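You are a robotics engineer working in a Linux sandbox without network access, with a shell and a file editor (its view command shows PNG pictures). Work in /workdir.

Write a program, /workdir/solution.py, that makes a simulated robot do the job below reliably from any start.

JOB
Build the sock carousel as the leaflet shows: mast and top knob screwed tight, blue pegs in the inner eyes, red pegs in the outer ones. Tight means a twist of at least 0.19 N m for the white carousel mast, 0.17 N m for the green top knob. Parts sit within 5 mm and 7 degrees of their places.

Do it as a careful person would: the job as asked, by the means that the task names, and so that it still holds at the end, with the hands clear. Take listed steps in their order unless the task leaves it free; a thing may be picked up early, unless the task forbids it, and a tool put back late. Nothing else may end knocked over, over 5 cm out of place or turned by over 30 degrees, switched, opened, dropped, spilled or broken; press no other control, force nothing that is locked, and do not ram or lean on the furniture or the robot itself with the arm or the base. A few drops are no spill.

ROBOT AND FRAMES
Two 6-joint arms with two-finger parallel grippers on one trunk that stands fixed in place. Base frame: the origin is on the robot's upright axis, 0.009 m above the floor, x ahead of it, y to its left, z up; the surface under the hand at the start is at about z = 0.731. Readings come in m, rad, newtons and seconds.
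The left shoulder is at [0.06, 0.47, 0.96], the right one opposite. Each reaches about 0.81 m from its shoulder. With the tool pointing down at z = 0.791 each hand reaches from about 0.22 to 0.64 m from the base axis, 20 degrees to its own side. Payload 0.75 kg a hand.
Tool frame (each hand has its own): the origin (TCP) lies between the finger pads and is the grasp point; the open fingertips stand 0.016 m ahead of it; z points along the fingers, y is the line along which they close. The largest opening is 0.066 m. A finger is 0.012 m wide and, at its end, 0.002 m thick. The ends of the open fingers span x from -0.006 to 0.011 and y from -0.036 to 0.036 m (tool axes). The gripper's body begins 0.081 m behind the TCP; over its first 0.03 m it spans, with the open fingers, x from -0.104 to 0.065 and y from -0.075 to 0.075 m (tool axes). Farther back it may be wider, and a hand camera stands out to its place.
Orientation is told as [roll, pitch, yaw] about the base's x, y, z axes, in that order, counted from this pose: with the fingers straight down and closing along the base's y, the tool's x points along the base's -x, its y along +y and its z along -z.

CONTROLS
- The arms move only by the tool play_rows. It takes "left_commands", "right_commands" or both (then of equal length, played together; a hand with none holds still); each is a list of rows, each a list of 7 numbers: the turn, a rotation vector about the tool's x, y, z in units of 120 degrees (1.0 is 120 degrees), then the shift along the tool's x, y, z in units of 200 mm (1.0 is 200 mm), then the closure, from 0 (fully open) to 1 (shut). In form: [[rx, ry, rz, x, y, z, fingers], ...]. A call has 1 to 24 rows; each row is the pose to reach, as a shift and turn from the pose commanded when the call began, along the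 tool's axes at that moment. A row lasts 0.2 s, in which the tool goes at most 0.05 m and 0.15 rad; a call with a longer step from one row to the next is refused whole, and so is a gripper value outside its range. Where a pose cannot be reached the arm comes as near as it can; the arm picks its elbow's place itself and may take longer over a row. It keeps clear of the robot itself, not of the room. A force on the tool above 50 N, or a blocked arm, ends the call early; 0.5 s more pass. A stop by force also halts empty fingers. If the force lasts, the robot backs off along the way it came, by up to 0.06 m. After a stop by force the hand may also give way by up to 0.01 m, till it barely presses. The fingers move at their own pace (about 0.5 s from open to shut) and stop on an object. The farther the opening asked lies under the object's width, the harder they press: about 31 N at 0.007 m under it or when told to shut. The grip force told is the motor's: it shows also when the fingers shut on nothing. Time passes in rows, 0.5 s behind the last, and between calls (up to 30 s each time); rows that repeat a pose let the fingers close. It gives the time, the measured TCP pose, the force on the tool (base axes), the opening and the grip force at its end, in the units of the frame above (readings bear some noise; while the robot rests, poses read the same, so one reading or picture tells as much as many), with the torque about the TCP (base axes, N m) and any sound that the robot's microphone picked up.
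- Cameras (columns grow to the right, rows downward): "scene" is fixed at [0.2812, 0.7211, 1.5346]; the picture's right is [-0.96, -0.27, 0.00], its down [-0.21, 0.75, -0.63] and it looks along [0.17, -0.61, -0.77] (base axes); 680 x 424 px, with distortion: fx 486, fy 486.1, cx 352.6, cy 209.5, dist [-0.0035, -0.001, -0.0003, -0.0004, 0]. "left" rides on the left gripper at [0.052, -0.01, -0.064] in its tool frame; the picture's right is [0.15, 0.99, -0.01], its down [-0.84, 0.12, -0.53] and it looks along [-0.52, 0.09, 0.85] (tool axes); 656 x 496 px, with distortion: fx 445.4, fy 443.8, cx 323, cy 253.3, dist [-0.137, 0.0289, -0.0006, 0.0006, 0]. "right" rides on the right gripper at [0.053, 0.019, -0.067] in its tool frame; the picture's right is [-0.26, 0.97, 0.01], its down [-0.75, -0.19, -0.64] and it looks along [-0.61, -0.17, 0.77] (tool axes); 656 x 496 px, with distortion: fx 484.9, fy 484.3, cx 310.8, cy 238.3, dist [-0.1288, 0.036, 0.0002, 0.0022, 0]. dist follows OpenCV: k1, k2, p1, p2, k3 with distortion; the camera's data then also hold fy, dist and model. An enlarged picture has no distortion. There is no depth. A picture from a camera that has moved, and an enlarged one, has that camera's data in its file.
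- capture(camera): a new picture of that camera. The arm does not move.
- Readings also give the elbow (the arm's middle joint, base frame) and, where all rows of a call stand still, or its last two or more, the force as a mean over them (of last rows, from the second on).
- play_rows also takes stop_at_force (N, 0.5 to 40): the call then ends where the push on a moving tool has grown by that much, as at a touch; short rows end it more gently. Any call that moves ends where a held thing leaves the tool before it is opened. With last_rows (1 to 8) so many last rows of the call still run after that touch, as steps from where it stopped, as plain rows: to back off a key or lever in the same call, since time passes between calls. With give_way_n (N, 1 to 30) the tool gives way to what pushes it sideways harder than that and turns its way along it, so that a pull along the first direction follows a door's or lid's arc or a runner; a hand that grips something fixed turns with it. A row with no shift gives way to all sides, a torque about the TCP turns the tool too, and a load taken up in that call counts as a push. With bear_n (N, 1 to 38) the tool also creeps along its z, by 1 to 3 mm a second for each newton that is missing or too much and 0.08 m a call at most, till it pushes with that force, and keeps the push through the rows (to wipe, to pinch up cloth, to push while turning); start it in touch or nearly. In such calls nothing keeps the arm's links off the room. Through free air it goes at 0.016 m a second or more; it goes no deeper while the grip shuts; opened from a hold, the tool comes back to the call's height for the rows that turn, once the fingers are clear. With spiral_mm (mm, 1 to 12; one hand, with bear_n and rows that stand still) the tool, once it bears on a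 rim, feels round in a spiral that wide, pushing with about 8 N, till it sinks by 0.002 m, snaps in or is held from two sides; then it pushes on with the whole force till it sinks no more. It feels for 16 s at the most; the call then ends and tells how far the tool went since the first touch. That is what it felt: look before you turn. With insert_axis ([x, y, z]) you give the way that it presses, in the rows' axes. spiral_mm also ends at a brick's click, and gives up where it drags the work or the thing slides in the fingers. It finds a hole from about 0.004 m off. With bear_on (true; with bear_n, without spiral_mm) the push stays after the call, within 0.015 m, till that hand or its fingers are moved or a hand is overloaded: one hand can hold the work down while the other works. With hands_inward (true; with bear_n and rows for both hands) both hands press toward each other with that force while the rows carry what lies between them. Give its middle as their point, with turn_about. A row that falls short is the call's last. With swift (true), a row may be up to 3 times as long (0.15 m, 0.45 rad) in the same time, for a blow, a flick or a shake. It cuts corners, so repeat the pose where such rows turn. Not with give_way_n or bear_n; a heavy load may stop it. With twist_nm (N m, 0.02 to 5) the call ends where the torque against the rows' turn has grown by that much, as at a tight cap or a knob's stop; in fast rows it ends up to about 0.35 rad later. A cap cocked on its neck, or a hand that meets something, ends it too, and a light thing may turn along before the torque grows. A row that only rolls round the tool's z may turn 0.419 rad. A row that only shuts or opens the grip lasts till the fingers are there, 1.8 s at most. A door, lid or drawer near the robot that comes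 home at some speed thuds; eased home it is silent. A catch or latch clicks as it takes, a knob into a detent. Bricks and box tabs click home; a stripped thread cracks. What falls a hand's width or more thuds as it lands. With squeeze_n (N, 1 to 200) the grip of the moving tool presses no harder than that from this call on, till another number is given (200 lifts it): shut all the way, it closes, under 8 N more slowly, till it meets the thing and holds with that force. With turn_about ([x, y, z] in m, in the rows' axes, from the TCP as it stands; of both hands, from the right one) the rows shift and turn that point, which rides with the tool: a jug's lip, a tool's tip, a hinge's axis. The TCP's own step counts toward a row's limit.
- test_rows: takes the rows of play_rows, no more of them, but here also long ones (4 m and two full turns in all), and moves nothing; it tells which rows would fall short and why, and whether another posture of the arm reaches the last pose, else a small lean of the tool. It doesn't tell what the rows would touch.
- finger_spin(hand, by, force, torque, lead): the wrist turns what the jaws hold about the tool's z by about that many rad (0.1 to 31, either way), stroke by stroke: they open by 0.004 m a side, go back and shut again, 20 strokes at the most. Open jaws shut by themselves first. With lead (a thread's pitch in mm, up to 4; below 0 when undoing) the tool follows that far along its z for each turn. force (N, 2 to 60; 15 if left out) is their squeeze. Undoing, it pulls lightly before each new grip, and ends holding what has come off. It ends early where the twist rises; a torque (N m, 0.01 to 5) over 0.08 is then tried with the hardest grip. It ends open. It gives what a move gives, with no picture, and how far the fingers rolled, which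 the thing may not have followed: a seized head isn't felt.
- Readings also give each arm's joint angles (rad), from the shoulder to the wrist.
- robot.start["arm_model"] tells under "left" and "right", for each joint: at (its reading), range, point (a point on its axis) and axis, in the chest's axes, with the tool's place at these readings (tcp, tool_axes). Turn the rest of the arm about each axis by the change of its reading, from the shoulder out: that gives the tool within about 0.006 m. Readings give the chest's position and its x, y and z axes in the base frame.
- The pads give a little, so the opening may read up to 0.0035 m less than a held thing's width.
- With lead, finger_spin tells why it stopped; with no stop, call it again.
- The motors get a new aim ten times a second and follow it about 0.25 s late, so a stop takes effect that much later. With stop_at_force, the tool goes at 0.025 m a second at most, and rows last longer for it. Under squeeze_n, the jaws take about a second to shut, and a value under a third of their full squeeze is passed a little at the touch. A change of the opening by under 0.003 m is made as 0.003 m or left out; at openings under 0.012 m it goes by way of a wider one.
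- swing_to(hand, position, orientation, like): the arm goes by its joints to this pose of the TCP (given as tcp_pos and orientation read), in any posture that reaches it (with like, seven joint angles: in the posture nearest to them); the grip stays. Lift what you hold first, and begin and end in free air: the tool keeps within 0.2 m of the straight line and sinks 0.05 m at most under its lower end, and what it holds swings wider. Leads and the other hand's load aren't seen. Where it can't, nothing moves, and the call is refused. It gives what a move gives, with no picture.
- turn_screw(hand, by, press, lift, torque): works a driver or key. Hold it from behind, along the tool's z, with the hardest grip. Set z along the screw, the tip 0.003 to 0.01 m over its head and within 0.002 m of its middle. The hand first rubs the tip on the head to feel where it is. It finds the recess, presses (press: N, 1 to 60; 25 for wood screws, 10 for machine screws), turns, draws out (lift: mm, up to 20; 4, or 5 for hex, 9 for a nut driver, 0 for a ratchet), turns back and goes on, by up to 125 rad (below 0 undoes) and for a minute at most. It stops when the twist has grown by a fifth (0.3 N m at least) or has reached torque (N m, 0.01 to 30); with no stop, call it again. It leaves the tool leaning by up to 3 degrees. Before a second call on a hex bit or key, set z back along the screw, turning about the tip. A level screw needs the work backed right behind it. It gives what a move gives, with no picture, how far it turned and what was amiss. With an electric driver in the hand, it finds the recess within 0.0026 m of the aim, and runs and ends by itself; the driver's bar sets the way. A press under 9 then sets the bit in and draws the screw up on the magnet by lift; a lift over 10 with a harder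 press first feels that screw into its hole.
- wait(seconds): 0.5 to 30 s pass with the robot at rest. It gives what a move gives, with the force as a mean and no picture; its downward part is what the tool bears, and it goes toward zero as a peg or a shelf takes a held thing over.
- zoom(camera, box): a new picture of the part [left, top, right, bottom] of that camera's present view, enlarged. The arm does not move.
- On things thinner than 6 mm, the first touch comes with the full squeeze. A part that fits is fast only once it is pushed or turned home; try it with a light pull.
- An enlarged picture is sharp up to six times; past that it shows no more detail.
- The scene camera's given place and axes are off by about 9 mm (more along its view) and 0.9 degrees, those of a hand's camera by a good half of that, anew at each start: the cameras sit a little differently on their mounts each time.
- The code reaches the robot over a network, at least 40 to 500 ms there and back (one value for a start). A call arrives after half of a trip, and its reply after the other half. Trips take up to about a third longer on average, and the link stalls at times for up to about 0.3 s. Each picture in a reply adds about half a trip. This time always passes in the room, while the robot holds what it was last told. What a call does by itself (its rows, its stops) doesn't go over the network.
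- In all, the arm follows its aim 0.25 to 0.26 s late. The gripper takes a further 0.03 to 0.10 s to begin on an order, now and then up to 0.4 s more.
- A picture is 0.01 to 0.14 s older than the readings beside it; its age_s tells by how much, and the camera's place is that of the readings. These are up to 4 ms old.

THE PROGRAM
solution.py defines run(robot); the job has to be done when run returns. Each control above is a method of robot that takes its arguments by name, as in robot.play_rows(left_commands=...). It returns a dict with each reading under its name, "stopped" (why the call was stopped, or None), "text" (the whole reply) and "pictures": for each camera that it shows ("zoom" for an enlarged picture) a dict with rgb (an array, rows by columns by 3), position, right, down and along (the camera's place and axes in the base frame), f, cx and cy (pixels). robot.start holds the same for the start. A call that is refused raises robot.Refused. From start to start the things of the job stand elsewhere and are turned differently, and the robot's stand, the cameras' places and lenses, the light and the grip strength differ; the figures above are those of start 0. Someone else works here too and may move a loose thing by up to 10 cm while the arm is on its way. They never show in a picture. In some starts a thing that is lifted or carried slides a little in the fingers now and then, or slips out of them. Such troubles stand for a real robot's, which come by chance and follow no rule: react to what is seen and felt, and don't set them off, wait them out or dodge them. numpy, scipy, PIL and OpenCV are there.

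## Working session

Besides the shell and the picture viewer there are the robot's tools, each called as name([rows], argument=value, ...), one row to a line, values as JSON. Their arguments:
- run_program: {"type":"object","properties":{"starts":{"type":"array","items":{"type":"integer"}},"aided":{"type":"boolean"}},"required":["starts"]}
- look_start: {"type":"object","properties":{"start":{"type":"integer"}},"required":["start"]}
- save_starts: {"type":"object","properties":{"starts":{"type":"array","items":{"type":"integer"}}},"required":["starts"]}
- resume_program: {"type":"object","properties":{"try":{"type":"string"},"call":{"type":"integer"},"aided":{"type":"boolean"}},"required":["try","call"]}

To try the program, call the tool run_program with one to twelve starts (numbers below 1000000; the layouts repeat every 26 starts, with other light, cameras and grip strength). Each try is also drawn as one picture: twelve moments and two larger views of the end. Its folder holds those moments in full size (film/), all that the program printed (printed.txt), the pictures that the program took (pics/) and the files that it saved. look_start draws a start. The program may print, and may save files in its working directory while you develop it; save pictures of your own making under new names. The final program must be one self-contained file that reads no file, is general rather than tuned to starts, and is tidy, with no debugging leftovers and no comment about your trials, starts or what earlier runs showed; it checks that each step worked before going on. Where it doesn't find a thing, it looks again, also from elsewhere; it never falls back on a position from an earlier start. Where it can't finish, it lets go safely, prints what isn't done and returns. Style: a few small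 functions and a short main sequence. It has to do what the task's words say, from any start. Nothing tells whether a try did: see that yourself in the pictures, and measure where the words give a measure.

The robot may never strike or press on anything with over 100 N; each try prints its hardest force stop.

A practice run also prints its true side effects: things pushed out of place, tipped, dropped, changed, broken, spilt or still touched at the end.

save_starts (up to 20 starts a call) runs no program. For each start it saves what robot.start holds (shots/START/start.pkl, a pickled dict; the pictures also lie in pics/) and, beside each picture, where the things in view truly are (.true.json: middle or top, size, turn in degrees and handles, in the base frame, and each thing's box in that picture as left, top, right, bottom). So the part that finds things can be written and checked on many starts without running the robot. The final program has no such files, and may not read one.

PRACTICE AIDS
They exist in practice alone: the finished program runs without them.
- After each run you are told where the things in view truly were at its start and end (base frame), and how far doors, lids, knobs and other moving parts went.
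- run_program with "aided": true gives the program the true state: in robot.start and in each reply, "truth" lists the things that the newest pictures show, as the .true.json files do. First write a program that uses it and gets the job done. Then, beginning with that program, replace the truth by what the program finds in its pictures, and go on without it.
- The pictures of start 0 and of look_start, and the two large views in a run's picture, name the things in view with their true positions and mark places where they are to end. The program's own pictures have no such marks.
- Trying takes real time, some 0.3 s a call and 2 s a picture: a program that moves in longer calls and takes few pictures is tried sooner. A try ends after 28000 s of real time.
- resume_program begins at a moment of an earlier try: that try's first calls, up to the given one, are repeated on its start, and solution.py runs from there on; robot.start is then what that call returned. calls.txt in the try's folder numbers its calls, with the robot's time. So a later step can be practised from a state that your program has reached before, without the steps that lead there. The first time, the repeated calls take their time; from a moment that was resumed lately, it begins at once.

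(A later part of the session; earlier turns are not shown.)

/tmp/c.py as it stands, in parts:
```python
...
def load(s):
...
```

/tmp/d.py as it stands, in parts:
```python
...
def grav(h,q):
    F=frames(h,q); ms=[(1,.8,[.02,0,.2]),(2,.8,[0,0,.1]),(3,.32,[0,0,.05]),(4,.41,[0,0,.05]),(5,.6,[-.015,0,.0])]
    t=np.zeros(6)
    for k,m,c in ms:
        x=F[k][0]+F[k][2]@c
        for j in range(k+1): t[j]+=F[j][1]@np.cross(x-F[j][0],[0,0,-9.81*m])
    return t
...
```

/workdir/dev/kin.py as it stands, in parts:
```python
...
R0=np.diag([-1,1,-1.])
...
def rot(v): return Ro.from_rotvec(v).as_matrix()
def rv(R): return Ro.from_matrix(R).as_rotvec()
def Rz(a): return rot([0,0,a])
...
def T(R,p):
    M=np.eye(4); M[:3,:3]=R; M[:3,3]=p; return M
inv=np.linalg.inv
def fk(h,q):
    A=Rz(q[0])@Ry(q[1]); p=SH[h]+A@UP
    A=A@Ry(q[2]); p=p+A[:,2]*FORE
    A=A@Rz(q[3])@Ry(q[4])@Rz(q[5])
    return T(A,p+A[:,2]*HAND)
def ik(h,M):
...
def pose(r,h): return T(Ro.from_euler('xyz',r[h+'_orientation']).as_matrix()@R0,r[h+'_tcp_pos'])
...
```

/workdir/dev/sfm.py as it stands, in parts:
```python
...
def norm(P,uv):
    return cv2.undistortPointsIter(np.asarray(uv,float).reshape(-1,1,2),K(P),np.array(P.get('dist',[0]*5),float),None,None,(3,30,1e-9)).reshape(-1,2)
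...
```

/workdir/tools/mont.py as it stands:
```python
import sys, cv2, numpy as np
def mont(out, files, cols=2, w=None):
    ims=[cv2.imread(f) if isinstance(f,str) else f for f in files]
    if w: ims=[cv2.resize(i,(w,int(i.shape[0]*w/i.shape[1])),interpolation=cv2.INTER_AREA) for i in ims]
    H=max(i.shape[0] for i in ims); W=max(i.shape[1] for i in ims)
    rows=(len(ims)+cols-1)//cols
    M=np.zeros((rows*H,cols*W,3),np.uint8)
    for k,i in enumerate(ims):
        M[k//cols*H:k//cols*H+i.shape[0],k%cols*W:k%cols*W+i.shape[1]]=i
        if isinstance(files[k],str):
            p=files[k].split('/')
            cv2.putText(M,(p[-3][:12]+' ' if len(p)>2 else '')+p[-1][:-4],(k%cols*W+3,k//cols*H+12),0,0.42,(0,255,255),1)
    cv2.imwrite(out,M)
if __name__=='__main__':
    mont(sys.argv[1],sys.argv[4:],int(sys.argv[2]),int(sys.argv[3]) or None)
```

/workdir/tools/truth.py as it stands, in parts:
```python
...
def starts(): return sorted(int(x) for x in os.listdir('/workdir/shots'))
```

```bash
cd /workdir
cat > /tmp/e.py <<'EOF'
import sys,pickle; sys.path.insert(0,'/workdir/dev'); sys.path.insert(0,'/tmp')
from sfm import *
from d import grav
rng=np.random.default_rng(0)
def mount(h):
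    s=-1 if h=='left' else 1; z=np.array([-.57,-.15*s,.81]); z/=np.linalg.norm(z); x=np.cross([0,0,1],z)*-1; x/=np.linalg.norm(x); x*=np.sign(x[1])
    return T(np.c_[x,np.cross(z,x),z],[.051,.013*s,-.066])
X=np.c_[rng.uniform(.3,.72,150),rng.uniform(-.35,.42,150),rng.uniform(.74,.79,150)]
MIR=np.array([-1,1,1,-1,1,-1])
def cam(h,q,y): return fk(h,q+y[:6])@mount(h)@T(rot(y[6:9]),y[9:])
def proj(C,X): y=(X-C[:3,3])@C[:3,:3]; return y[:,:2]/y[:,2:]
def visible(u): return (abs(u[:,0])<.72)&(abs(u[:,1])<.54)&((u[:,1]<-.1)|(abs(u[:,0])<.35+.3*u[:,1]))
def info(q):
    A=np.zeros((24,24));B=np.zeros((len(X),24,3));V=np.zeros((len(X),3,3))
    for k,h in enumerate(('right','left')):
        qq=q*MIR if k else q; C=cam(h,qq,np.zeros(12)); u=proj(C,X); w=visible(u)/.0012
        J=np.zeros((len(X),2,24))
        for i in range(12): J[:,:,12*k+i]=(proj(cam(h,qq,np.eye(12)[i]*1e-5),X)-u)/1e-5
        JX=np.stack([(proj(C,X+np.eye(3)[i]*1e-5)-u)/1e-5 for i in range(3)],2); J*=w[:,None,None]; JX*=w[:,None,None]
        A+=np.einsum('nai,naj->ij',J,J); B+=np.einsum('nai,naj->nij',J,JX); V+=np.einsum('nai,naj->nij',JX,JX)
    return A,B,V
G=np.stack(np.meshgrid(np.arange(.2,.7,.05),np.arange(-.6,.15,.05),[.75]),-1).reshape(-1,3)
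cands=[]
while len(cands)<500:
    q=np.round(rng.uniform([-.3,-.9,.5,-.8,.5,-2.2],[1.25,.7,2.4,.8,2.05,2.2]),1); M=fk('right',q); C=M@mount('right')
    pts=(M@np.array([[0,0,.016,1],[-.104,.075,-.081,1],[-.104,-.075,-.081,1],[.065,.075,-.081,1],[.065,-.075,-.081,1]]).T).T
    if pts[:,2].min()<1.01 or C[2,3]>1.16 or pts[:,0].max()>.58 or pts[:,0].min()<.15 or pts[:,1].max()>.15 or C[2,2]>-.72: continue
    x=C[:3,3]+C[:3,2]*(C[2,3]-.74)/-C[2,2]
    if not(.3<x[0]<.62 and -.48<x[1]<.15): continue
    cands.append((q,info(q),visible(proj(C,G))*(C[2,2]<-.8),x))
W=[]
for p in ([.4,-.25,.77],[.55,-.2,.77],[.36,-.05,.98],[.36,-.05,.8]):
    q=ik('right',T(Rz(.7)@R0,p)); M=fk('right',q)
    W.append(np.array([np.r_[(fk('right',q+np.eye(6)[i]*1e-5)-M)[:3,3]/.001,rv(fk('right',q+np.eye(6)[i]*1e-5)[:3,:3]@M[:3,:3].T)/.003]/1e-5 for i in range(6)]).T)
W=np.vstack(W); prior=np.diag(1/np.tile(np.r_[[.03]*6,[.005]*3,[.001]*3],2)**2)
def cost(A,B,V,cov):
    S=inv(A+prior-np.einsum('nij,nkj->ik',B@inv(V+np.eye(3)*100),B))[:6,:6]
    return np.sqrt(np.trace(W@S@W.T)/len(W)),np.mean(np.maximum(4-cov,0)**2)
sel=list(range(12))
for sweep in range(3):
    for k in range(12):
        o=sel[:k]+sel[k+1:]; tot=[sum(cands[i][1][a] for i in o) for a in range(3)]; cov=sum(cands[i][2] for i in o)
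        cs=np.array([cost(*[tot[a]+c[1][a] for a in range(3)],cov+c[2]) for c in cands]); t=cs@[1,.08]; t[o]=9; sel[k]=int(t.argmin())
    print(cs[sel[k]])
for i in sorted(sel,key=lambda i:cands[i][0][5]): print(cands[i][0].tolist(),fk('right',cands[i][0])[:3,3],cands[i][3][:2])
print(sum(cands[i][2] for i in sel).reshape(15,-1).T)
# joint lag model
rows={j:[] for j in range(6)}
for s in (3,6,4):
    L=pickle.load(open(f'runs/005_start{s}/log.pkl','rb'))
    for a,l in zip(L,L[1:]):
        h=l['h']
        if a['h']!=h: continue
        q=ik(h,l['cmd']); r=ik(h,pose(l['r'],h)); d=r-ik(h,pose(a['r'],h)); g=grav(h,r)
        for j in range(6):
            if abs(d[j])>.006: rows[j].append([g[j],-np.sign(d[j]),-np.sign(d[j])*abs(g[j]),r[j]-q[j],l['tag']=='big'])
for j in range(6):
    R=np.array(rows[j]); R=R[R[:,4]>0]; x=np.linalg.lstsq(R[:,:3],R[:,3],rcond=1e-6)[0]; print(j,x*1000,(R[:,:3]@x-R[:,3]).std()*1000,R[:,0].min(),R[:,0].max())
EOF
time python3 /tmp/e.py
```

```text
[0.65 0.01]
[0.65 0.  ]
[0.65 0.  ]
[1.1, -0.2, 2.0, -0.8, 0.7, -2.1] [ 0.33 -0.14  1.08] [ 0.41 -0.05]
[0.3, -0.1, 1.6, -0.1, 1.6, -1.5] [ 0.39 -0.39  1.09] [ 0.42 -0.18]
[-0.3, -0.4, 2.0, -0.0, 1.7, -1.3] [ 0.26 -0.53  1.05] [ 0.37 -0.37]
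[0.9, -0.0, 1.8, -0.8, 1.8, -1.1] [ 0.34 -0.34  1.07] [ 0.43 -0.42]
[0.8, 0.4, 1.0, 0.0, 1.8, -1.0] [ 0.38 -0.14  1.06] [0.37 0.07]
[0.4, -0.3, 1.9, -0.1, 1.9, 0.1] [ 0.25 -0.41  1.07] [ 0.36 -0.48]
[0.6, -0.4, 1.9, 0.0, 1.8, 0.4] [ 0.23 -0.35  1.08] [ 0.41 -0.4 ]
[0.7, -0.2, 2.0, 0.7, 1.2, 0.6] [ 0.23 -0.17  1.04] [ 0.34 -0.05]
[0.5, 0.2, 1.3, 0.1, 2.0, 0.8] [ 0.36 -0.29  1.08] [ 0.42 -0.43]
[1.0, 0.7, 0.6, 0.1, 1.4, 1.4] [0.37 0.06 1.05] [0.6  0.06]
[0.3, -0.5, 2.3, 0.8, 0.6, 2.1] [ 0.36 -0.29  1.07] [ 0.41 -0.17]
[-0.2, 0.2, 1.4, 0.7, 1.6, 2.2] [ 0.48 -0.42  1.08] [ 0.3  -0.29]
[[4 4 5 5 6 5 5 5 4 5 4 5 5 4 4]
 [4 6 6 5 6 7 8 5 4 7 6 5 5 5 4]
 [4 6 6 6 7 8 7 8 7 7 6 6 5 5 5]
 [4 5 6 6 8 8 7 8 8 9 8 8 6 7 7]
 [4 5 5 5 7 8 8 8 7 8 7 7 8 8 6]
 [4 4 4 5 6 7 8 8 7 8 7 7 7 7 7]
 [4 4 4 6 7 7 7 6 7 7 6 7 7 7 7]
 [4 4 4 6 7 7 8 8 6 7 7 7 7 6 7]
 [4 4 4 4 6 6 5 6 5 6 7 7 6 5 4]
 [4 4 4 4 4 5 4 6 5 5 4 6 5 4 4]]
0 [0.   1.87 0.  ] 3.368111817730107 0.0 0.0
1 [1.94 3.42 1.23] 5.178961157042163 1.8637960472387376 10.716630341270173
2 [ 2.29 10.58 -0.35] 5.750289701513495 3.979661305774565 4.820589585519693
3 [ 16.6    5.05 -12.88] 4.372056825341775 -0.2574168744309765 0.22352002380026523
4 [-1.88  3.61  5.55] 4.480696029750842 -0.13864310717402972 0.40662706073358773
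5 [ 10.15   6.37 -98.03] 5.132306129845606 -0.032170690502688164 0.030634281875538932
real	0m19.038s
user	0m19.001s
sys	0m0.203s
```

```bash
cd /workdir; mkdir -p src; cat > src/10_geometry.py <<'EOF'
"""Builds the sock carousel: mast, collar, hub, four arms, knob, blue pegs, red pegs.

The arms first calibrate themselves from their own pictures. Every part is then found by its
colour, measured by fitting its shape to close pictures, and checked once it has been put on.
"""
import itertools

import cv2
import numpy as np
from scipy import ndimage, sparse
from scipy.optimize import least_squares
from scipy.sparse.csgraph import connected_components
from scipy.spatial.transform import Rotation

# ---------------------------------------------------------------- geometry

MM = 0.001
DEG = np.pi / 180
X, Y, Z = np.eye(3)
DOWN = np.diag([-1.0, 1.0, -1.0])
inv, norm = np.linalg.inv, np.linalg.norm


class Failed(Exception):
    """A step did not work."""


def unit(v):
    return v / np.maximum(norm(v, axis=-1, keepdims=True), 1e-12)


def rot(vector):
    return cv2.Rodrigues(np.array(vector, float))[0]


def rotvec(matrix):
    return Rotation.from_matrix(matrix[:3, :3]).as_rotvec()


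def frame(axes=np.eye(3), origin=(0, 0, 0)):
    pose = np.eye(4)
    pose[:3, :3], pose[:3, 3] = axes, origin
    return pose


def shift(vector):
    return frame(origin=vector)


def twist(vector):
    return frame(rot(vector[:3]), vector[3:])


def apply(pose, points):
    return np.asarray(points) @ pose[:3, :3].T + pose[:3, 3]


def turn_about(point, vector):
    return shift(point) @ frame(rot(vector)) @ shift(-point)


def heading(vector):
    return np.arctan2(vector[1], vector[0])


def wrap(angle, period=2 * np.pi):
    return (angle + period / 2) % period - period / 2


def angle_between(a, b):
    return np.arctan2(norm(np.cross(a, b)), a @ b)


def shortest_turn(a, b):
    """The rotation vector that takes direction a to direction b."""
    return unit(np.cross(a, b)) * angle_between(a, b)


def blend(a, b, share):
    step = inv(a) @ b
    return a @ frame(rot(share * rotvec(step)), share * step[:3, 3])


# ---------------------------------------------------------------- the arms' kinematics

SHOULDER = {"left": np.array([0.06, 0.47, 0.96]), "right": np.array([0.06, -0.47, 0.96])}
MIRROR = {"left": np.array([-1, 1, 1, -1, 1, -1]), "right": np.ones(6)}
UPPER_ARM, FOREARM, WRIST_TO_TCP = np.array([0.05955, 0, 0.3]), 0.3, 0.1998
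JOINT_MIN = np.array([-1.6, -1.2, 0.42, -2.0, 0.2, -2.9])
JOINT_MAX = np.array([1.6, 1.18, 2.95, 2.0, 2.13, 2.9])


def forward(side, q):
    axes = rot(q[0] * Z) @ rot(q[1] * Y)
    point = SHOULDER[side] + axes @ UPPER_ARM
    axes = axes @ rot(q[2] * Y)
    point = point + FOREARM * axes[:, 2]
    axes = axes @ rot(q[3] * Z) @ rot(q[4] * Y) @ rot(q[5] * Z)
    return frame(axes, point + WRIST_TO_TCP * axes[:, 2])


def inverse(side, pose):
    """Elbow-up joint angles; for a pose out of reach the elbow comes out straight."""
    wrist = pose[:3, 3] - WRIST_TO_TCP * pose[:3, 2] - SHOULDER[side]
    out, span, upper = np.hypot(*wrist[:2]), norm(wrist), norm(UPPER_ARM)
    cosine = (upper ** 2 + span ** 2 - FOREARM ** 2) / (2 * upper * span)
    lean = np.arctan2(out, wrist[2]) - np.arccos(np.clip(cosine, -1, 1))
    fore = np.arctan2(out - upper * np.sin(lean), wrist[2] - upper * np.cos(lean))
    hand = (rot(heading(wrist) * Z) @ rot(fore * Y)).T @ pose[:3, :3]
    lean -= np.arctan2(UPPER_ARM[0], UPPER_ARM[2])
    return np.array([heading(wrist), lean, fore - lean, heading(hand[:, 2]),
                     angle_between(hand[:, 2], Z), np.arctan2(hand[2, 1], -hand[2, 0])])


EOF
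cat > src/20_picture.py <<'EOF'
# ---------------------------------------------------------------- pictures

class Picture:
    """A hand camera's picture, free of distortion, with the readings it was taken at."""

    def __init__(self, hand, data):
        self.hand, self.joints, self.gap = hand, hand.motor_joints(), hand.gap
        self.lens = np.array([[data["f"], 0, data["cx"]], [0, data.get("fy", data["f"]), data["cy"]], [0, 0, 1]])
        self.rgb = np.ascontiguousarray(data["rgb"])
        if np.any(data.get("dist", 0)):
            self.rgb = cv2.undistort(self.rgb, self.lens, np.array(data["dist"], float))
        self.size = np.array(self.rgb.shape[1::-1])
        self.place()

    def place(self):
        self.tool = forward(self.hand.side, self.joints + self.hand.offsets)
        self.camera = self.tool @ self.hand.mount

    def project(self, points):
        image = apply(inv(self.camera), points) @ self.lens.T
        return image[..., :2] / np.maximum(image[..., 2:], 1e-3)

    def rays(self, pixels):
        return unit(np.c_[pixels, np.ones(len(pixels))] @ (self.camera[:3, :3] @ inv(self.lens)).T)


EOF
cat > /tmp/hand0.py <<'EOF'
class Hand:
    def __init__(self, robot, side):
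        self.robot, self.side, self.reply = robot, side, robot.start
        self.offsets = np.zeros(6)
        d = robot.start["pictures"][side]
        self.lens_data = d
        axes = Rotation.from_matrix(np.c_[d["right"], d["down"], d["along"]]).as_matrix()
        self.mount = self.told_mount = inv(self.told_pose()) @ frame(axes, d["position"])
        self.closure=0; self.log=[]
    def __getstate__(self): return {k:v for k,v in self.__dict__.items() if k not in('robot','reply')}
    @property
    def gap(self): return self.reply[self.side+"_finger_gap"]
    def told_pose(self):
        return frame(Rotation.from_euler("xyz", self.reply[self.side+"_orientation"]).as_matrix() @ DOWN, self.reply[self.side+"_tcp_pos"])
    def motor_joints(self): return inverse(self.side, self.told_pose())
    def swing(self,q):
        M=forward(self.side,q); self.aim=M
        self.reply=self.robot.swing_to(hand=self.side,position=list(M[:3,3]),orientation=list(Rotation.from_matrix(M[:3,:3]@DOWN).as_euler('xyz')))
    def goq(self,q,n=None):
        q0=inverse(self.side,self.aim); r0=self.motor_joints()
        n=n or max(4,int(np.abs(q-q0).sum()/.09)+1)
        Ms=[forward(self.side,q0+(q-q0)*(.5-.5*np.cos(np.pi*k/n))) for k in range(1,n+1)]
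        for i in range(0,n,24):
            rows=[[*(rotvec(inv(self.aim)@M)/(120*DEG)),*((inv(self.aim)@M)[:3,3]/.2),self.closure] for M in Ms[i:i+24]]
            self.reply=self.robot.play_rows(**{self.side+'_commands':rows}); self.aim=Ms[i:i+24][-1]
        self.log.append((q0,q,r0,self.motor_joints(),n))
    def go(self,M,n=None): self.goq(inverse(self.side,M)-self.offsets,n)
    def capture(self): return Picture(self,self.robot.capture(camera=self.side)['pictures'][self.side])
    def zoom(self,p,r):
        d=self.lens_data; y=apply(inv(forward(self.side,self.motor_joints()+self.offsets)@self.mount),p)
        u=y[:2]/y[2]*d['f']+[d['cx'],d['cy']]; w=max(r/y[2]*d['f'],42)
        return Picture(self,self.robot.zoom(camera=self.side,box=[int(max(0,u[0]-w)),int(max(0,u[1]-w)),int(min(656,u[0]+w)),int(min(496,u[1]+w))])['pictures']['zoom'])
EOF
cat > src/40_calibrate.py <<'EOF'
# ---------------------------------------------------------------- self-calibration

PARKED = np.array([-0.2, -0.6, 2.0, 0, 1.5, 0])
SURVEY = np.array([[-0.3, -0.4, 2.0, 0.0, 1.7, -1.3], [0.3, -0.1, 1.6, -0.1, 1.6, -1.5],
                   [1.1, -0.2, 2.0, -0.8, 0.7, -2.1], [0.9, 0.0, 1.8, -0.8, 1.8, -1.1],
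                   [0.8, 0.4, 1.0, 0.0, 1.8, -1.0], [0.4, -0.3, 1.9, -0.1, 1.9, 0.1],
                   [0.9, -0.3, 1.9, 0.0, 1.5, 0.4], [0.5, 0.2, 1.3, 0.1, 2.0, 0.8],
                   [1.0, 0.7, 0.6, 0.1, 1.4, 1.4], [0.7, -0.2, 2.0, 0.7, 1.2, 0.6],
                   [0.3, -0.5, 2.3, 0.8, 0.6, 2.1], [-0.2, 0.2, 1.4, 0.7, 1.6, 2.2]])


def finger_mask(pictures):
    """What stays dark in all of one hand's pictures."""
    brightest = np.max([cv2.blur(picture.rgb.max(2), (3, 3)) for picture in pictures], 0)
    return brightest


def features(picture):
    hsv = cv2.cvtColor(cv2.GaussianBlur(picture.rgb, (0, 0), 2), cv2.COLOR_RGB2HSV)
    dark = ((hsv[..., 2] < 110) & (hsv[..., 1] < 70) | (hsv[..., 2] < 40)).astype(np.uint8)
    dark = cv2.dilate(cv2.morphologyEx(dark, cv2.MORPH_OPEN, np.ones((15, 15))), np.ones((21, 21)))
    sift = cv2.SIFT_create(1500, contrastThreshold=0.015, enable_precise_upscale=True)
    keys, words = sift.detectAndCompute(cv2.cvtColor(picture.rgb, cv2.COLOR_RGB2GRAY), 1 - dark)
    return np.array([key.pt for key in keys]), np.sqrt(words / words.sum(1, keepdims=True))


def feature_tracks(pictures):
    """Spots seen in three pictures or more: each sighting's picture, spot and direction in the camera."""
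    pixels, words = zip(*map(features, pictures))
    flat = [(spots - p.lens[:2, 2]) / p.lens.diagonal()[:2] for p, spots in zip(pictures, pixels)]
    first = np.cumsum([0] + [len(spots) for spots in flat])
    links = []
    for i, j in itertools.combinations(range(len(pictures)), 2):
        apart = 1 - words[i] @ words[j].T
        best, two = apart.argmin(1), np.partition(apart, 1, axis=1)
        a = np.flatnonzero((two[:, 0] < 0.6 * two[:, 1]) & (apart.argmin(0)[best] == np.arange(len(best))))
        if len(a) >= 16:
            agree = cv2.findEssentialMat(flat[i][a], flat[j][best[a]], np.eye(3), cv2.RANSAC, 0.999, 0.002)[1]
            if agree is not None and agree.sum() >= 14:
                links.append(np.c_[a + first[i], best[a] + first[j]][agree.ravel() > 0])
    links = np.vstack(links)
    graph = sparse.coo_matrix((np.ones(len(links)), links.T), (first[-1], first[-1]))
    spot = connected_components(graph, directed=False)[1]
    keep = np.bincount(spot)[spot] >= 3
    shot = np.repeat(np.arange(len(pictures)), np.diff(first))
    directions = unit(np.c_[np.vstack(flat), np.ones(first[-1])])
    return shot[keep], np.unique(spot[keep], return_inverse=True)[1], directions[keep]


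def triangulate(pictures, tracks, weights):
    """The spots' places, and the angle by which each sighting misses its spot."""
    shot, spot, directions = tracks
    cameras = np.array([picture.camera for picture in pictures])[shot]
    rays, origins = np.einsum("nij,nj->ni", cameras[:, :3, :3], directions), cameras[:, :3, 3]
    across = np.eye(3) - rays[:, :, None] * rays[:, None, :]
    total = sparse.csr_matrix((weights ** 2, (spot, np.arange(len(spot)))))
    places = np.linalg.solve((total @ across.reshape(-1, 9)).reshape(-1, 3, 3) + 1e-12 * np.eye(3),
                             (total @ np.einsum("nij,nj->ni", across, origins))[..., None])[..., 0]
    return places, unit(places[spot] - origins) - rays


def calibrate(hands, pictures):
    """Finds the joints' offsets and the cameras' true mounts that make all pictures agree."""
    tracks = feature_tracks(pictures)
    spread = np.tile([0.01] * 3 + [0.04] * 3 + [0.006] * 3 + [0.004, 0.004, 0.008], len(hands))

    def misses(scaled):
        for hand, error in zip(hands, (scaled * spread).reshape(-1, 12)):
            hand.offsets, hand.mount = error[:6], hand.told_mount @ twist(error[6:])
        for picture in pictures:
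            picture.place()
        return triangulate(pictures, tracks, weights)[1]

    errors, weights = np.zeros(len(spread)), np.ones(len(tracks[0]))
    for tolerance in (0.05, 0.02, 0.01, 0.005, 0.002, 0.001, 0.001):
        for _ in range(3):
            weights = 1 / (1 + (norm(misses(errors), axis=1) / (2 * tolerance)) ** 2)
        errors = least_squares(lambda e: np.r_[(misses(e) * weights[:, None]).ravel() / tolerance, e],
                               errors, max_nfev=4).x
    miss = norm(misses(errors), axis=1)
    print("calibrated on %d sightings, median miss %.2f mrad" % (len(miss), 1000 * np.median(miss)))
    return tracks, weights


EOF
cat > dev/lib0.py <<'EOF'
for f in ('/workdir/src/10_geometry.py','/workdir/src/20_picture.py','/workdir/dev/hand0.py','/workdir/dev/cal0.py'): exec(open(f).read())
np.set_printoptions(precision=2,suppress=True,linewidth=200)
EOF
cp /tmp/hand0.py dev/hand0.py; cp src/40_calibrate.py dev/cal0.py
cat > solution.py <<'EOF'
import sys,pickle,time; sys.path.insert(0,'/workdir/dev')
from lib0 import *
def ok(h,M):
    q=inverse(h.side,M); return np.all(q>JOINT_MIN)&np.all(q<JOINT_MAX)
def run(robot):
    H=[Hand(robot,s) for s in('left','right')]; pics=[]; tr=list(robot.start['truth'])
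    for h in H: h.swing(PARKED*MIRROR[h.side])
    for h in H:
        for q in SURVEY:
            h.goq(q*MIRROR[h.side]); r=robot.capture(camera=h.side); pics.append(Picture(h,r['pictures'][h.side]))
            for t in r['truth']:
                if 'centre' in t and not any(o['name']==t['name'] and norm(np.subtract(o['centre'],t['centre']))<.02 for o in tr): tr.append(t)
        h.goq(PARKED*MIRROR[h.side])
    t0=time.time(); calibrate(H,pics); print(time.time()-t0)
    close={}
    for name,rad in (('foot',.09),('hub',.05),('collar',.025),('knob',.035),('white carousel arm',.075),('red swivel',.05),('mast',.11)):
        c=[t for t in tr if name in t['name']]
        if not c: continue
        p=np.array(max(c,key=lambda t:t['tilt'])['centre']); h=H[0] if p[1]>0 else H[1]; close[name]=[]
        for az in np.arange(-150,151,60)*DEG:
            for tilt in (0,-.25,.25):
                R=rot((heading(p-SHOULDER[h.side])+az)*Z)@rot(tilt*Y)@DOWN; C=frame(R)@h.mount
                zc=max(p[2]+.18,1.06 if h.side=='right' else 0); M=frame(R,p-C[:3,2]*(zc-p[2])/-C[2,2]-C[:3,3])
                if ok(h,M) and M[0,3]<.5: h.go(M); close[name].append(h.zoom(p,rad)); break
        h.goq(PARKED*MIRROR[h.side])
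    a,b=H; fing=[]
    b.go(frame(rot(1.3*Z)@rot(-.7*Y)@DOWN,[.3,-.08,1.05]))
    for k,az in enumerate(np.arange(-150,151,37.5)*DEG):
        a.closure=[0,.6][k%2]; M=frame(rot((az-1)*Z)@DOWN,[.33,.1,1.0]); a.go(M); a.reply=robot.wait(seconds=1)
        for c,r in ((0.02,.06),(.05,.14)):
            fing.append((b.zoom(M[:3,3]+c*Z,r),forward('left',a.motor_joints()+a.offsets),a.gap))
    a.goq(PARKED*MIRROR['left'])
    rng=np.random.default_rng(0); b.log.append(None)
    for p in ([.3,-.3,1.02],[.35,-.05,1.0],[.38,-.05,.85]):
        M=frame(rot(.7*Z)@DOWN,p); b.go(M)
        for k in range(16): b.go(shift(rng.uniform(-.015,.015,3))@M@frame(rot(rng.uniform(-.03,.03,3))),[3,8][k%2])
    pickle.dump((H,pics,close,fing,tr),open('log.pkl','wb'))
EOF
```

```text
(no output)
```

run_program(starts=[12,10,2,7], aided=true)

```text
start 12: the program ran to its end; ended at 595 s after 238 calls; force stops 0; side effects: none; picture: runs/006_start12/film.png
truly, at the start (base frame, m): weighted carousel foot middle [0.531, -0.085, 0.77], turned -93.0 degrees; black thrust collar middle [0.586, 0.129, 0.755], turned -1.0 degrees; green square hub middle [0.507, -0.264, 0.765], turned -59.0 degrees; white carousel arm middle [0.355, 0.231, 0.768], turned -95.0 degrees; blue swivel peg middle [0.424, -0.382, 0.79], turned 135.0 degrees; red swivel peg middle [0.417, -0.238, 0.79], turned -87.0 degrees; white carousel arm middle [0.405, 0.226, 0.768], turned -95.0 degrees; blue swivel peg middle [0.33, -0.29, 0.79], turned -87.0 degrees; red swivel peg middle [0.42, -0.286, 0.79], turned -87.0 degrees; white carousel arm middle [0.458, 0.236, 0.764], turned 85.0 degrees; blue swivel peg middle [0.422, -0.334, 0.79], turned -148.0 degrees; red swivel peg middle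 [0.332, -0.338, 0.79], turned 113.0 degrees; white carousel arm middle [0.506, 0.202, 0.768], turned -119.0 degrees; blue swivel peg middle [0.334, -0.386, 0.79], turned -102.0 degrees; red swivel peg middle [0.328, -0.242, 0.79], turned 5.0 degrees; white carousel mast middle [0.487, -0.451, 0.763], turned -109.0 degrees
truly, at the end (base frame, m): weighted carousel foot middle [0.531, -0.085, 0.77], turned -93.0 degrees; black thrust collar middle [0.586, 0.129, 0.755], turned -1.0 degrees; green square hub middle [0.507, -0.264, 0.765], turned -59.0 degrees; white carousel arm middle [0.355, 0.231, 0.768], turned -95.0 degrees; blue swivel peg middle [0.424, -0.382, 0.79], turned 135.0 degrees; red swivel peg middle [0.417, -0.238, 0.79], turned -87.0 degrees; white carousel arm middle [0.405, 0.226, 0.768], turned -95.0 degrees; blue swivel peg middle [0.33, -0.29, 0.79], turned -87.0 degrees; red swivel peg middle [0.42, -0.286, 0.79], turned -87.0 degrees; white carousel arm middle [0.458, 0.236, 0.764], turned 85.0 degrees; blue swivel peg middle [0.422, -0.334, 0.79], turned -148.0 degrees; red swivel peg middle [0.332, -0.338, 0.79], turned 113.0 degrees; white carousel arm middle [0.506, 0.202, 0.768], turned -119.0 degrees; blue swivel peg middle [0.334, -0.386, 0.79], turned -102.0 degrees; red swivel peg middle [0.328, -0.242, 0.79], turned 5.0 degrees; white carousel mast middle [0.487, -0.451, 0.763], turned -109.0 degrees
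calibrated on 849 sightings, median miss 0.43 mrad
22.404837369918823

start 10: the program ran to its end; ended at 672 s after 264 calls; force stops 0; side effects: none; picture: runs/006_start10/film.png
truly, at the start (base frame, m): weighted carousel foot middle [0.403, 0.082, 0.762], turned -111.0 degrees; black thrust collar middle [0.514, 0.279, 0.747], turned 139.0 degrees; green square hub middle [0.476, -0.111, 0.757], turned -154.0 degrees; white carousel arm middle [0.264, 0.344, 0.76], turned -91.0 degrees; blue swivel peg middle [0.392, -0.159, 0.784], turned -15.0 degrees; red swivel peg middle [0.387, -0.108, 0.784], turned 155.0 degrees; white carousel arm middle [0.317, 0.331, 0.76], turned 73.0 degrees; blue swivel peg middle [0.298, -0.168, 0.784], turned -84.0 degrees; red swivel peg middle [0.293, -0.118, 0.784], turned -40.0 degrees; white carousel arm middle [0.378, 0.353, 0.757], turned 97.0 degrees; blue swivel peg middle [0.397, -0.209, 0.784], turned -91.0 degrees; red swivel peg middle [0.303, -0.218, 0.784], turned -94.0 degrees; white carousel arm middle [0.439, 0.346, 0.756], turned 107.0 degrees; blue swivel peg middle [0.309, -0.269, 0.784], turned -84.0 degrees; red swivel peg middle [0.395, -0.307, 0.754], turned 29.0 degrees; white carousel mast middle [0.429, -0.306, 0.839], turned -157.0 degrees
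truly, at the end (base frame, m): weighted carousel foot middle [0.403, 0.082, 0.762], turned -111.0 degrees; black thrust collar middle [0.514, 0.279, 0.747], turned 139.0 degrees; green square hub middle [0.476, -0.111, 0.757], turned -154.0 degrees; white carousel arm middle [0.264, 0.344, 0.76], turned -91.0 degrees; blue swivel peg middle [0.392, -0.159, 0.784], turned -15.0 degrees; red swivel peg middle [0.387, -0.108, 0.784], turned 155.0 degrees; white carousel arm middle [0.317, 0.331, 0.76], turned 73.0 degrees; blue swivel peg middle [0.298, -0.168, 0.784], turned -84.0 degrees; red swivel peg middle [0.293, -0.118, 0.784], turned -40.0 degrees; white carousel arm middle [0.378, 0.353, 0.757], turned 97.0 degrees; blue swivel peg middle [0.397, -0.209, 0.784], turned -91.0 degrees; red swivel peg middle [0.303, -0.218, 0.784], turned -94.0 degrees; white carousel arm middle [0.439, 0.346, 0.756], turned 107.0 degrees; blue swivel peg middle [0.309, -0.269, 0.784], turned -84.0 degrees; red swivel peg middle [0.395, -0.307, 0.754], turned 29.0 degrees; white carousel mast middle [0.429, -0.306, 0.839], turned -157.0 degrees
calibrated on 2381 sightings, median miss 0.59 mrad
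24.16180992126465

start 2: the program ran to its end; ended at 562 s after 224 calls; force stops 0; side effects: none; picture: runs/006_start2/film.png
truly, at the start (base frame, m): weighted carousel foot middle [0.595, 0.065, 0.771], turned -168.0 degrees; black thrust collar middle [0.584, 0.343, 0.756], turned 154.0 degrees; green square hub middle [0.568, 0.428, 0.766], turned 57.0 degrees; white carousel arm middle [0.373, 0.354, 0.766], turned 104.0 degrees; blue swivel peg middle [0.4, -0.128, 0.791], turned -88.0 degrees; red swivel peg middle [0.491, -0.125, 0.791], turned -88.0 degrees; white carousel arm middle [0.422, 0.345, 0.769], turned 98.0 degrees; blue swivel peg middle [0.402, -0.176, 0.791], turned -88.0 degrees; red swivel peg middle [0.492, -0.173, 0.791], turned -88.0 degrees; white carousel arm middle [0.463, 0.375, 0.769], turned -72.0 degrees; blue swivel peg middle [0.403, -0.224, 0.791], turned -88.0 degrees; red swivel peg middle [0.493, -0.221, 0.791], turned -88.0 degrees; white carousel arm middle [0.511, 0.391, 0.769], turned -72.0 degrees; blue swivel peg middle [0.404, -0.272, 0.791], turned -88.0 degrees; red swivel peg middle [0.494, -0.27, 0.791], turned -88.0 degrees; white carousel mast middle [0.575, -0.275, 0.849], turned -14.0 degrees
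truly, at the end (base frame, m): weighted carousel foot middle [0.595, 0.065, 0.771], turned -168.0 degrees; black thrust collar middle [0.584, 0.343, 0.756], turned 154.0 degrees; green square hub middle [0.568, 0.428, 0.766], turned 57.0 degrees; white carousel arm middle [0.373, 0.354, 0.766], turned 104.0 degrees; blue swivel peg middle [0.4, -0.128, 0.791], turned -88.0 degrees; red swivel peg middle [0.491, -0.125, 0.791], turned -88.0 degrees; white carousel arm middle [0.422, 0.345, 0.769], turned 98.0 degrees; blue swivel peg middle [0.402, -0.176, 0.791], turned -88.0 degrees; red swivel peg middle [0.492, -0.173, 0.791], turned -88.0 degrees; white carousel arm middle [0.463, 0.375, 0.769], turned -72.0 degrees; blue swivel peg middle [0.403, -0.224, 0.791], turned -88.0 degrees; red swivel peg middle [0.493, -0.221, 0.791], turned -88.0 degrees; white carousel arm middle [0.511, 0.391, 0.769], turned -72.0 degrees; blue swivel peg middle [0.404, -0.272, 0.791], turned -88.0 degrees; red swivel peg middle [0.494, -0.27, 0.791], turned -88.0 degrees; white carousel mast middle [0.575, -0.275, 0.849], turned -14.0 degrees
calibrated on 775 sightings, median miss 0.56 mrad
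33.79125761985779

start 7: the program ran to its end; ended at 695 s after 260 calls; force stops 0; side effects: none; picture: runs/006_start7/film.png
truly, at the start (base frame, m): weighted carousel foot middle [0.43, -0.05, 0.759], turned 7.0 degrees; black thrust collar middle [0.527, 0.129, 0.744], turned -96.0 degrees; green square hub middle [0.534, 0.204, 0.754], turned 81.0 degrees; white carousel arm middle [0.298, 0.183, 0.757], turned 88.0 degrees; blue swivel peg middle [0.287, -0.245, 0.782], turned -10.0 degrees; red swivel peg middle [0.284, -0.349, 0.782], turned -178.0 degrees; white carousel arm middle [0.348, 0.206, 0.754], turned 83.0 degrees; blue swivel peg middle [0.381, -0.352, 0.782], turned -83.0 degrees; red swivel peg middle [0.384, -0.248, 0.782], turned 133.0 degrees; white carousel arm middle [0.398, 0.171, 0.757], turned 88.0 degrees; blue swivel peg middle [0.359, -0.316, 0.777], turned 49.0 degrees; red swivel peg middle [0.286, -0.297, 0.782], turned 125.0 degrees; white carousel arm middle [0.462, 0.173, 0.757], turned -98.0 degrees; blue swivel peg middle [0.257, -0.394, 0.777], turned -6.0 degrees; red swivel peg middle [0.351, -0.402, 0.777], turned 46.0 degrees; white carousel mast middle [0.474, -0.459, 0.751], turned -80.0 degrees
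truly, at the end (base frame, m): weighted carousel foot middle [0.43, -0.05, 0.759], turned 7.0 degrees; black thrust collar middle [0.527, 0.129, 0.744], turned -96.0 degrees; green square hub middle [0.534, 0.204, 0.754], turned 81.0 degrees; white carousel arm middle [0.298, 0.183, 0.757], turned 88.0 degrees; blue swivel peg middle [0.287, -0.245, 0.782], turned -10.0 degrees; red swivel peg middle [0.284, -0.349, 0.782], turned -178.0 degrees; white carousel arm middle [0.348, 0.206, 0.754], turned 83.0 degrees; blue swivel peg middle [0.381, -0.352, 0.782], turned -83.0 degrees; red swivel peg middle [0.384, -0.248, 0.782], turned 133.0 degrees; white carousel arm middle [0.398, 0.171, 0.757], turned 88.0 degrees; blue swivel peg middle [0.359, -0.316, 0.777], turned 49.0 degrees; red swivel peg middle [0.286, -0.297, 0.782], turned 125.0 degrees; white carousel arm middle [0.462, 0.173, 0.757], turned -98.0 degrees; blue swivel peg middle [0.257, -0.394, 0.777], turned -6.0 degrees; red swivel peg middle [0.351, -0.402, 0.777], turned 46.0 degrees; white carousel mast middle [0.474, -0.459, 0.751], turned -80.0 degrees
calibrated on 1570 sightings, median miss 0.56 mrad
26.624192714691162
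```

```bash
cd /workdir; head -30 runs/006_start12/calls.txt | tr '\n' ';'; cat > /tmp/a.py <<'EOF'
import sys,pickle; sys.path[:0]=['/workdir/dev','/workdir/tools']
from lib0 import *
from mont import mont
ims=[]
for s in (12,10,2,7):
    H,pics,close,fing,tr=pickle.load(open(f'runs/006_start{s}/log.pkl','rb'))
    print(s,{k:len(v) for k,v in close.items()})
    if s in(10,7): print({t['name']:t['size'] for t in tr})
    for h in H: print('  ',h.offsets/DEG,(inv(h.told_mount)@h.mount)[:3,3]*1000)
    if s==10:
        mont('view/a.png',[v[i].rgb[...,::-1] for k,v in close.items() for i in (0,len(v)//2) if len(v) and k!='collar'],4,480)
        mont('view/b.png',[fing[i][0].rgb[...,::-1] for i in (0,1,4,5,6,9)],3,520)
EOF
python3 /tmp/a.py
```

```text
1 1.6 s swing_to;2 3.6 s swing_to;3 8.4 s play_rows;4 8.4 s capture;5 12.8 s play_rows;6 12.9 s capture;7 18.3 s play_rows;8 21.8 s play_rows;9 21.9 s capture;10 27.3 s play_rows;11 29.2 s play_rows;12 29.3 s capture;13 34.7 s play_rows;14 35.4 s play_rows;15 35.5 s capture;16 40.9 s play_rows;17 44.0 s play_rows;18 44.1 s capture;19 47.7 s play_rows;20 47.7 s capture;21 53.1 s play_rows;22 54.5 s play_rows;23 54.5 s capture;24 59.9 s play_rows;25 62.3 s play_rows;26 62.3 s capture;27 67.7 s play_rows;28 72.9 s play_rows;29 73.0 s capture;30 78.3 s play_rows;12 {'foot': 2, 'hub': 3, 'collar': 2, 'white carousel arm': 5, 'red swivel': 5, 'mast': 3}
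   [-0.49  0.02  0.12  1.54  0.44 -0.25] [ 5.62  0.7  -3.27]
   [-0.94 -0.08 -0.16  2.5   1.64 -3.22] [3.6  5.2  0.27]
10 {'foot': 6, 'hub': 3, 'collar': 3, 'white carousel arm': 6, 'red swivel': 6, 'mast': 6}
{'weighted carousel foot': [0.158, 0.158, 0.048], 'black thrust collar': [0.034, 0.034, 0.009], 'green square hub': [0.061, 0.061, 0.029], 'white carousel arm': [0.135, 0.027, 0.036], 'blue swivel peg': [0.025, 0.025, 0.075], 'red swivel peg': [0.025, 0.025, 0.075], 'white carousel mast': [0.036, 0.036, 0.203]}
   [-0.69  0.4  -0.02  1.05 -1.63  3.39] [ 0.56 -0.28 -8.98]
   [ 0.59  0.34  0.11 -2.27 -0.65  1.14] [ 2.28  0.92 -7.14]
2 {'foot': 1, 'hub': 2, 'collar': 2, 'white carousel arm': 6, 'red swivel': 2, 'mast': 2}
   [ 0.2   0.1  -0.46 -1.4  -0.21 -1.47] [ 1.25 -1.64  4.91]
   [-1.93 -0.19  0.14  4.54  0.32  2.53] [ 6.67  4.29 -3.37]
7 {'foot': 3, 'hub': 3, 'collar': 2, 'knob': 4, 'white carousel arm': 6, 'red swivel': 6, 'mast': 3}
{'weighted carousel foot': [0.162, 0.162, 0.05], 'black thrust collar': [0.035, 0.035, 0.01], 'green square hub': [0.063, 0.063, 0.03], 'white carousel arm': [0.139, 0.028, 0.037], 'blue swivel peg': [0.026, 0.026, 0.077], 'red swivel peg': [0.026, 0.026, 0.077], 'white carousel mast': [0.037, 0.037, 0.209], 'green top knob': [0.058, 0.056, 0.025]}
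   [ 0.04  0.14 -0.5  -0.32  0.56 -3.84] [-4.66  0.34 -7.1 ]
   [-1.29 -0.04 -0.31  3.36  1.35 -1.  ] [-5.68  3.76  2.24]
```

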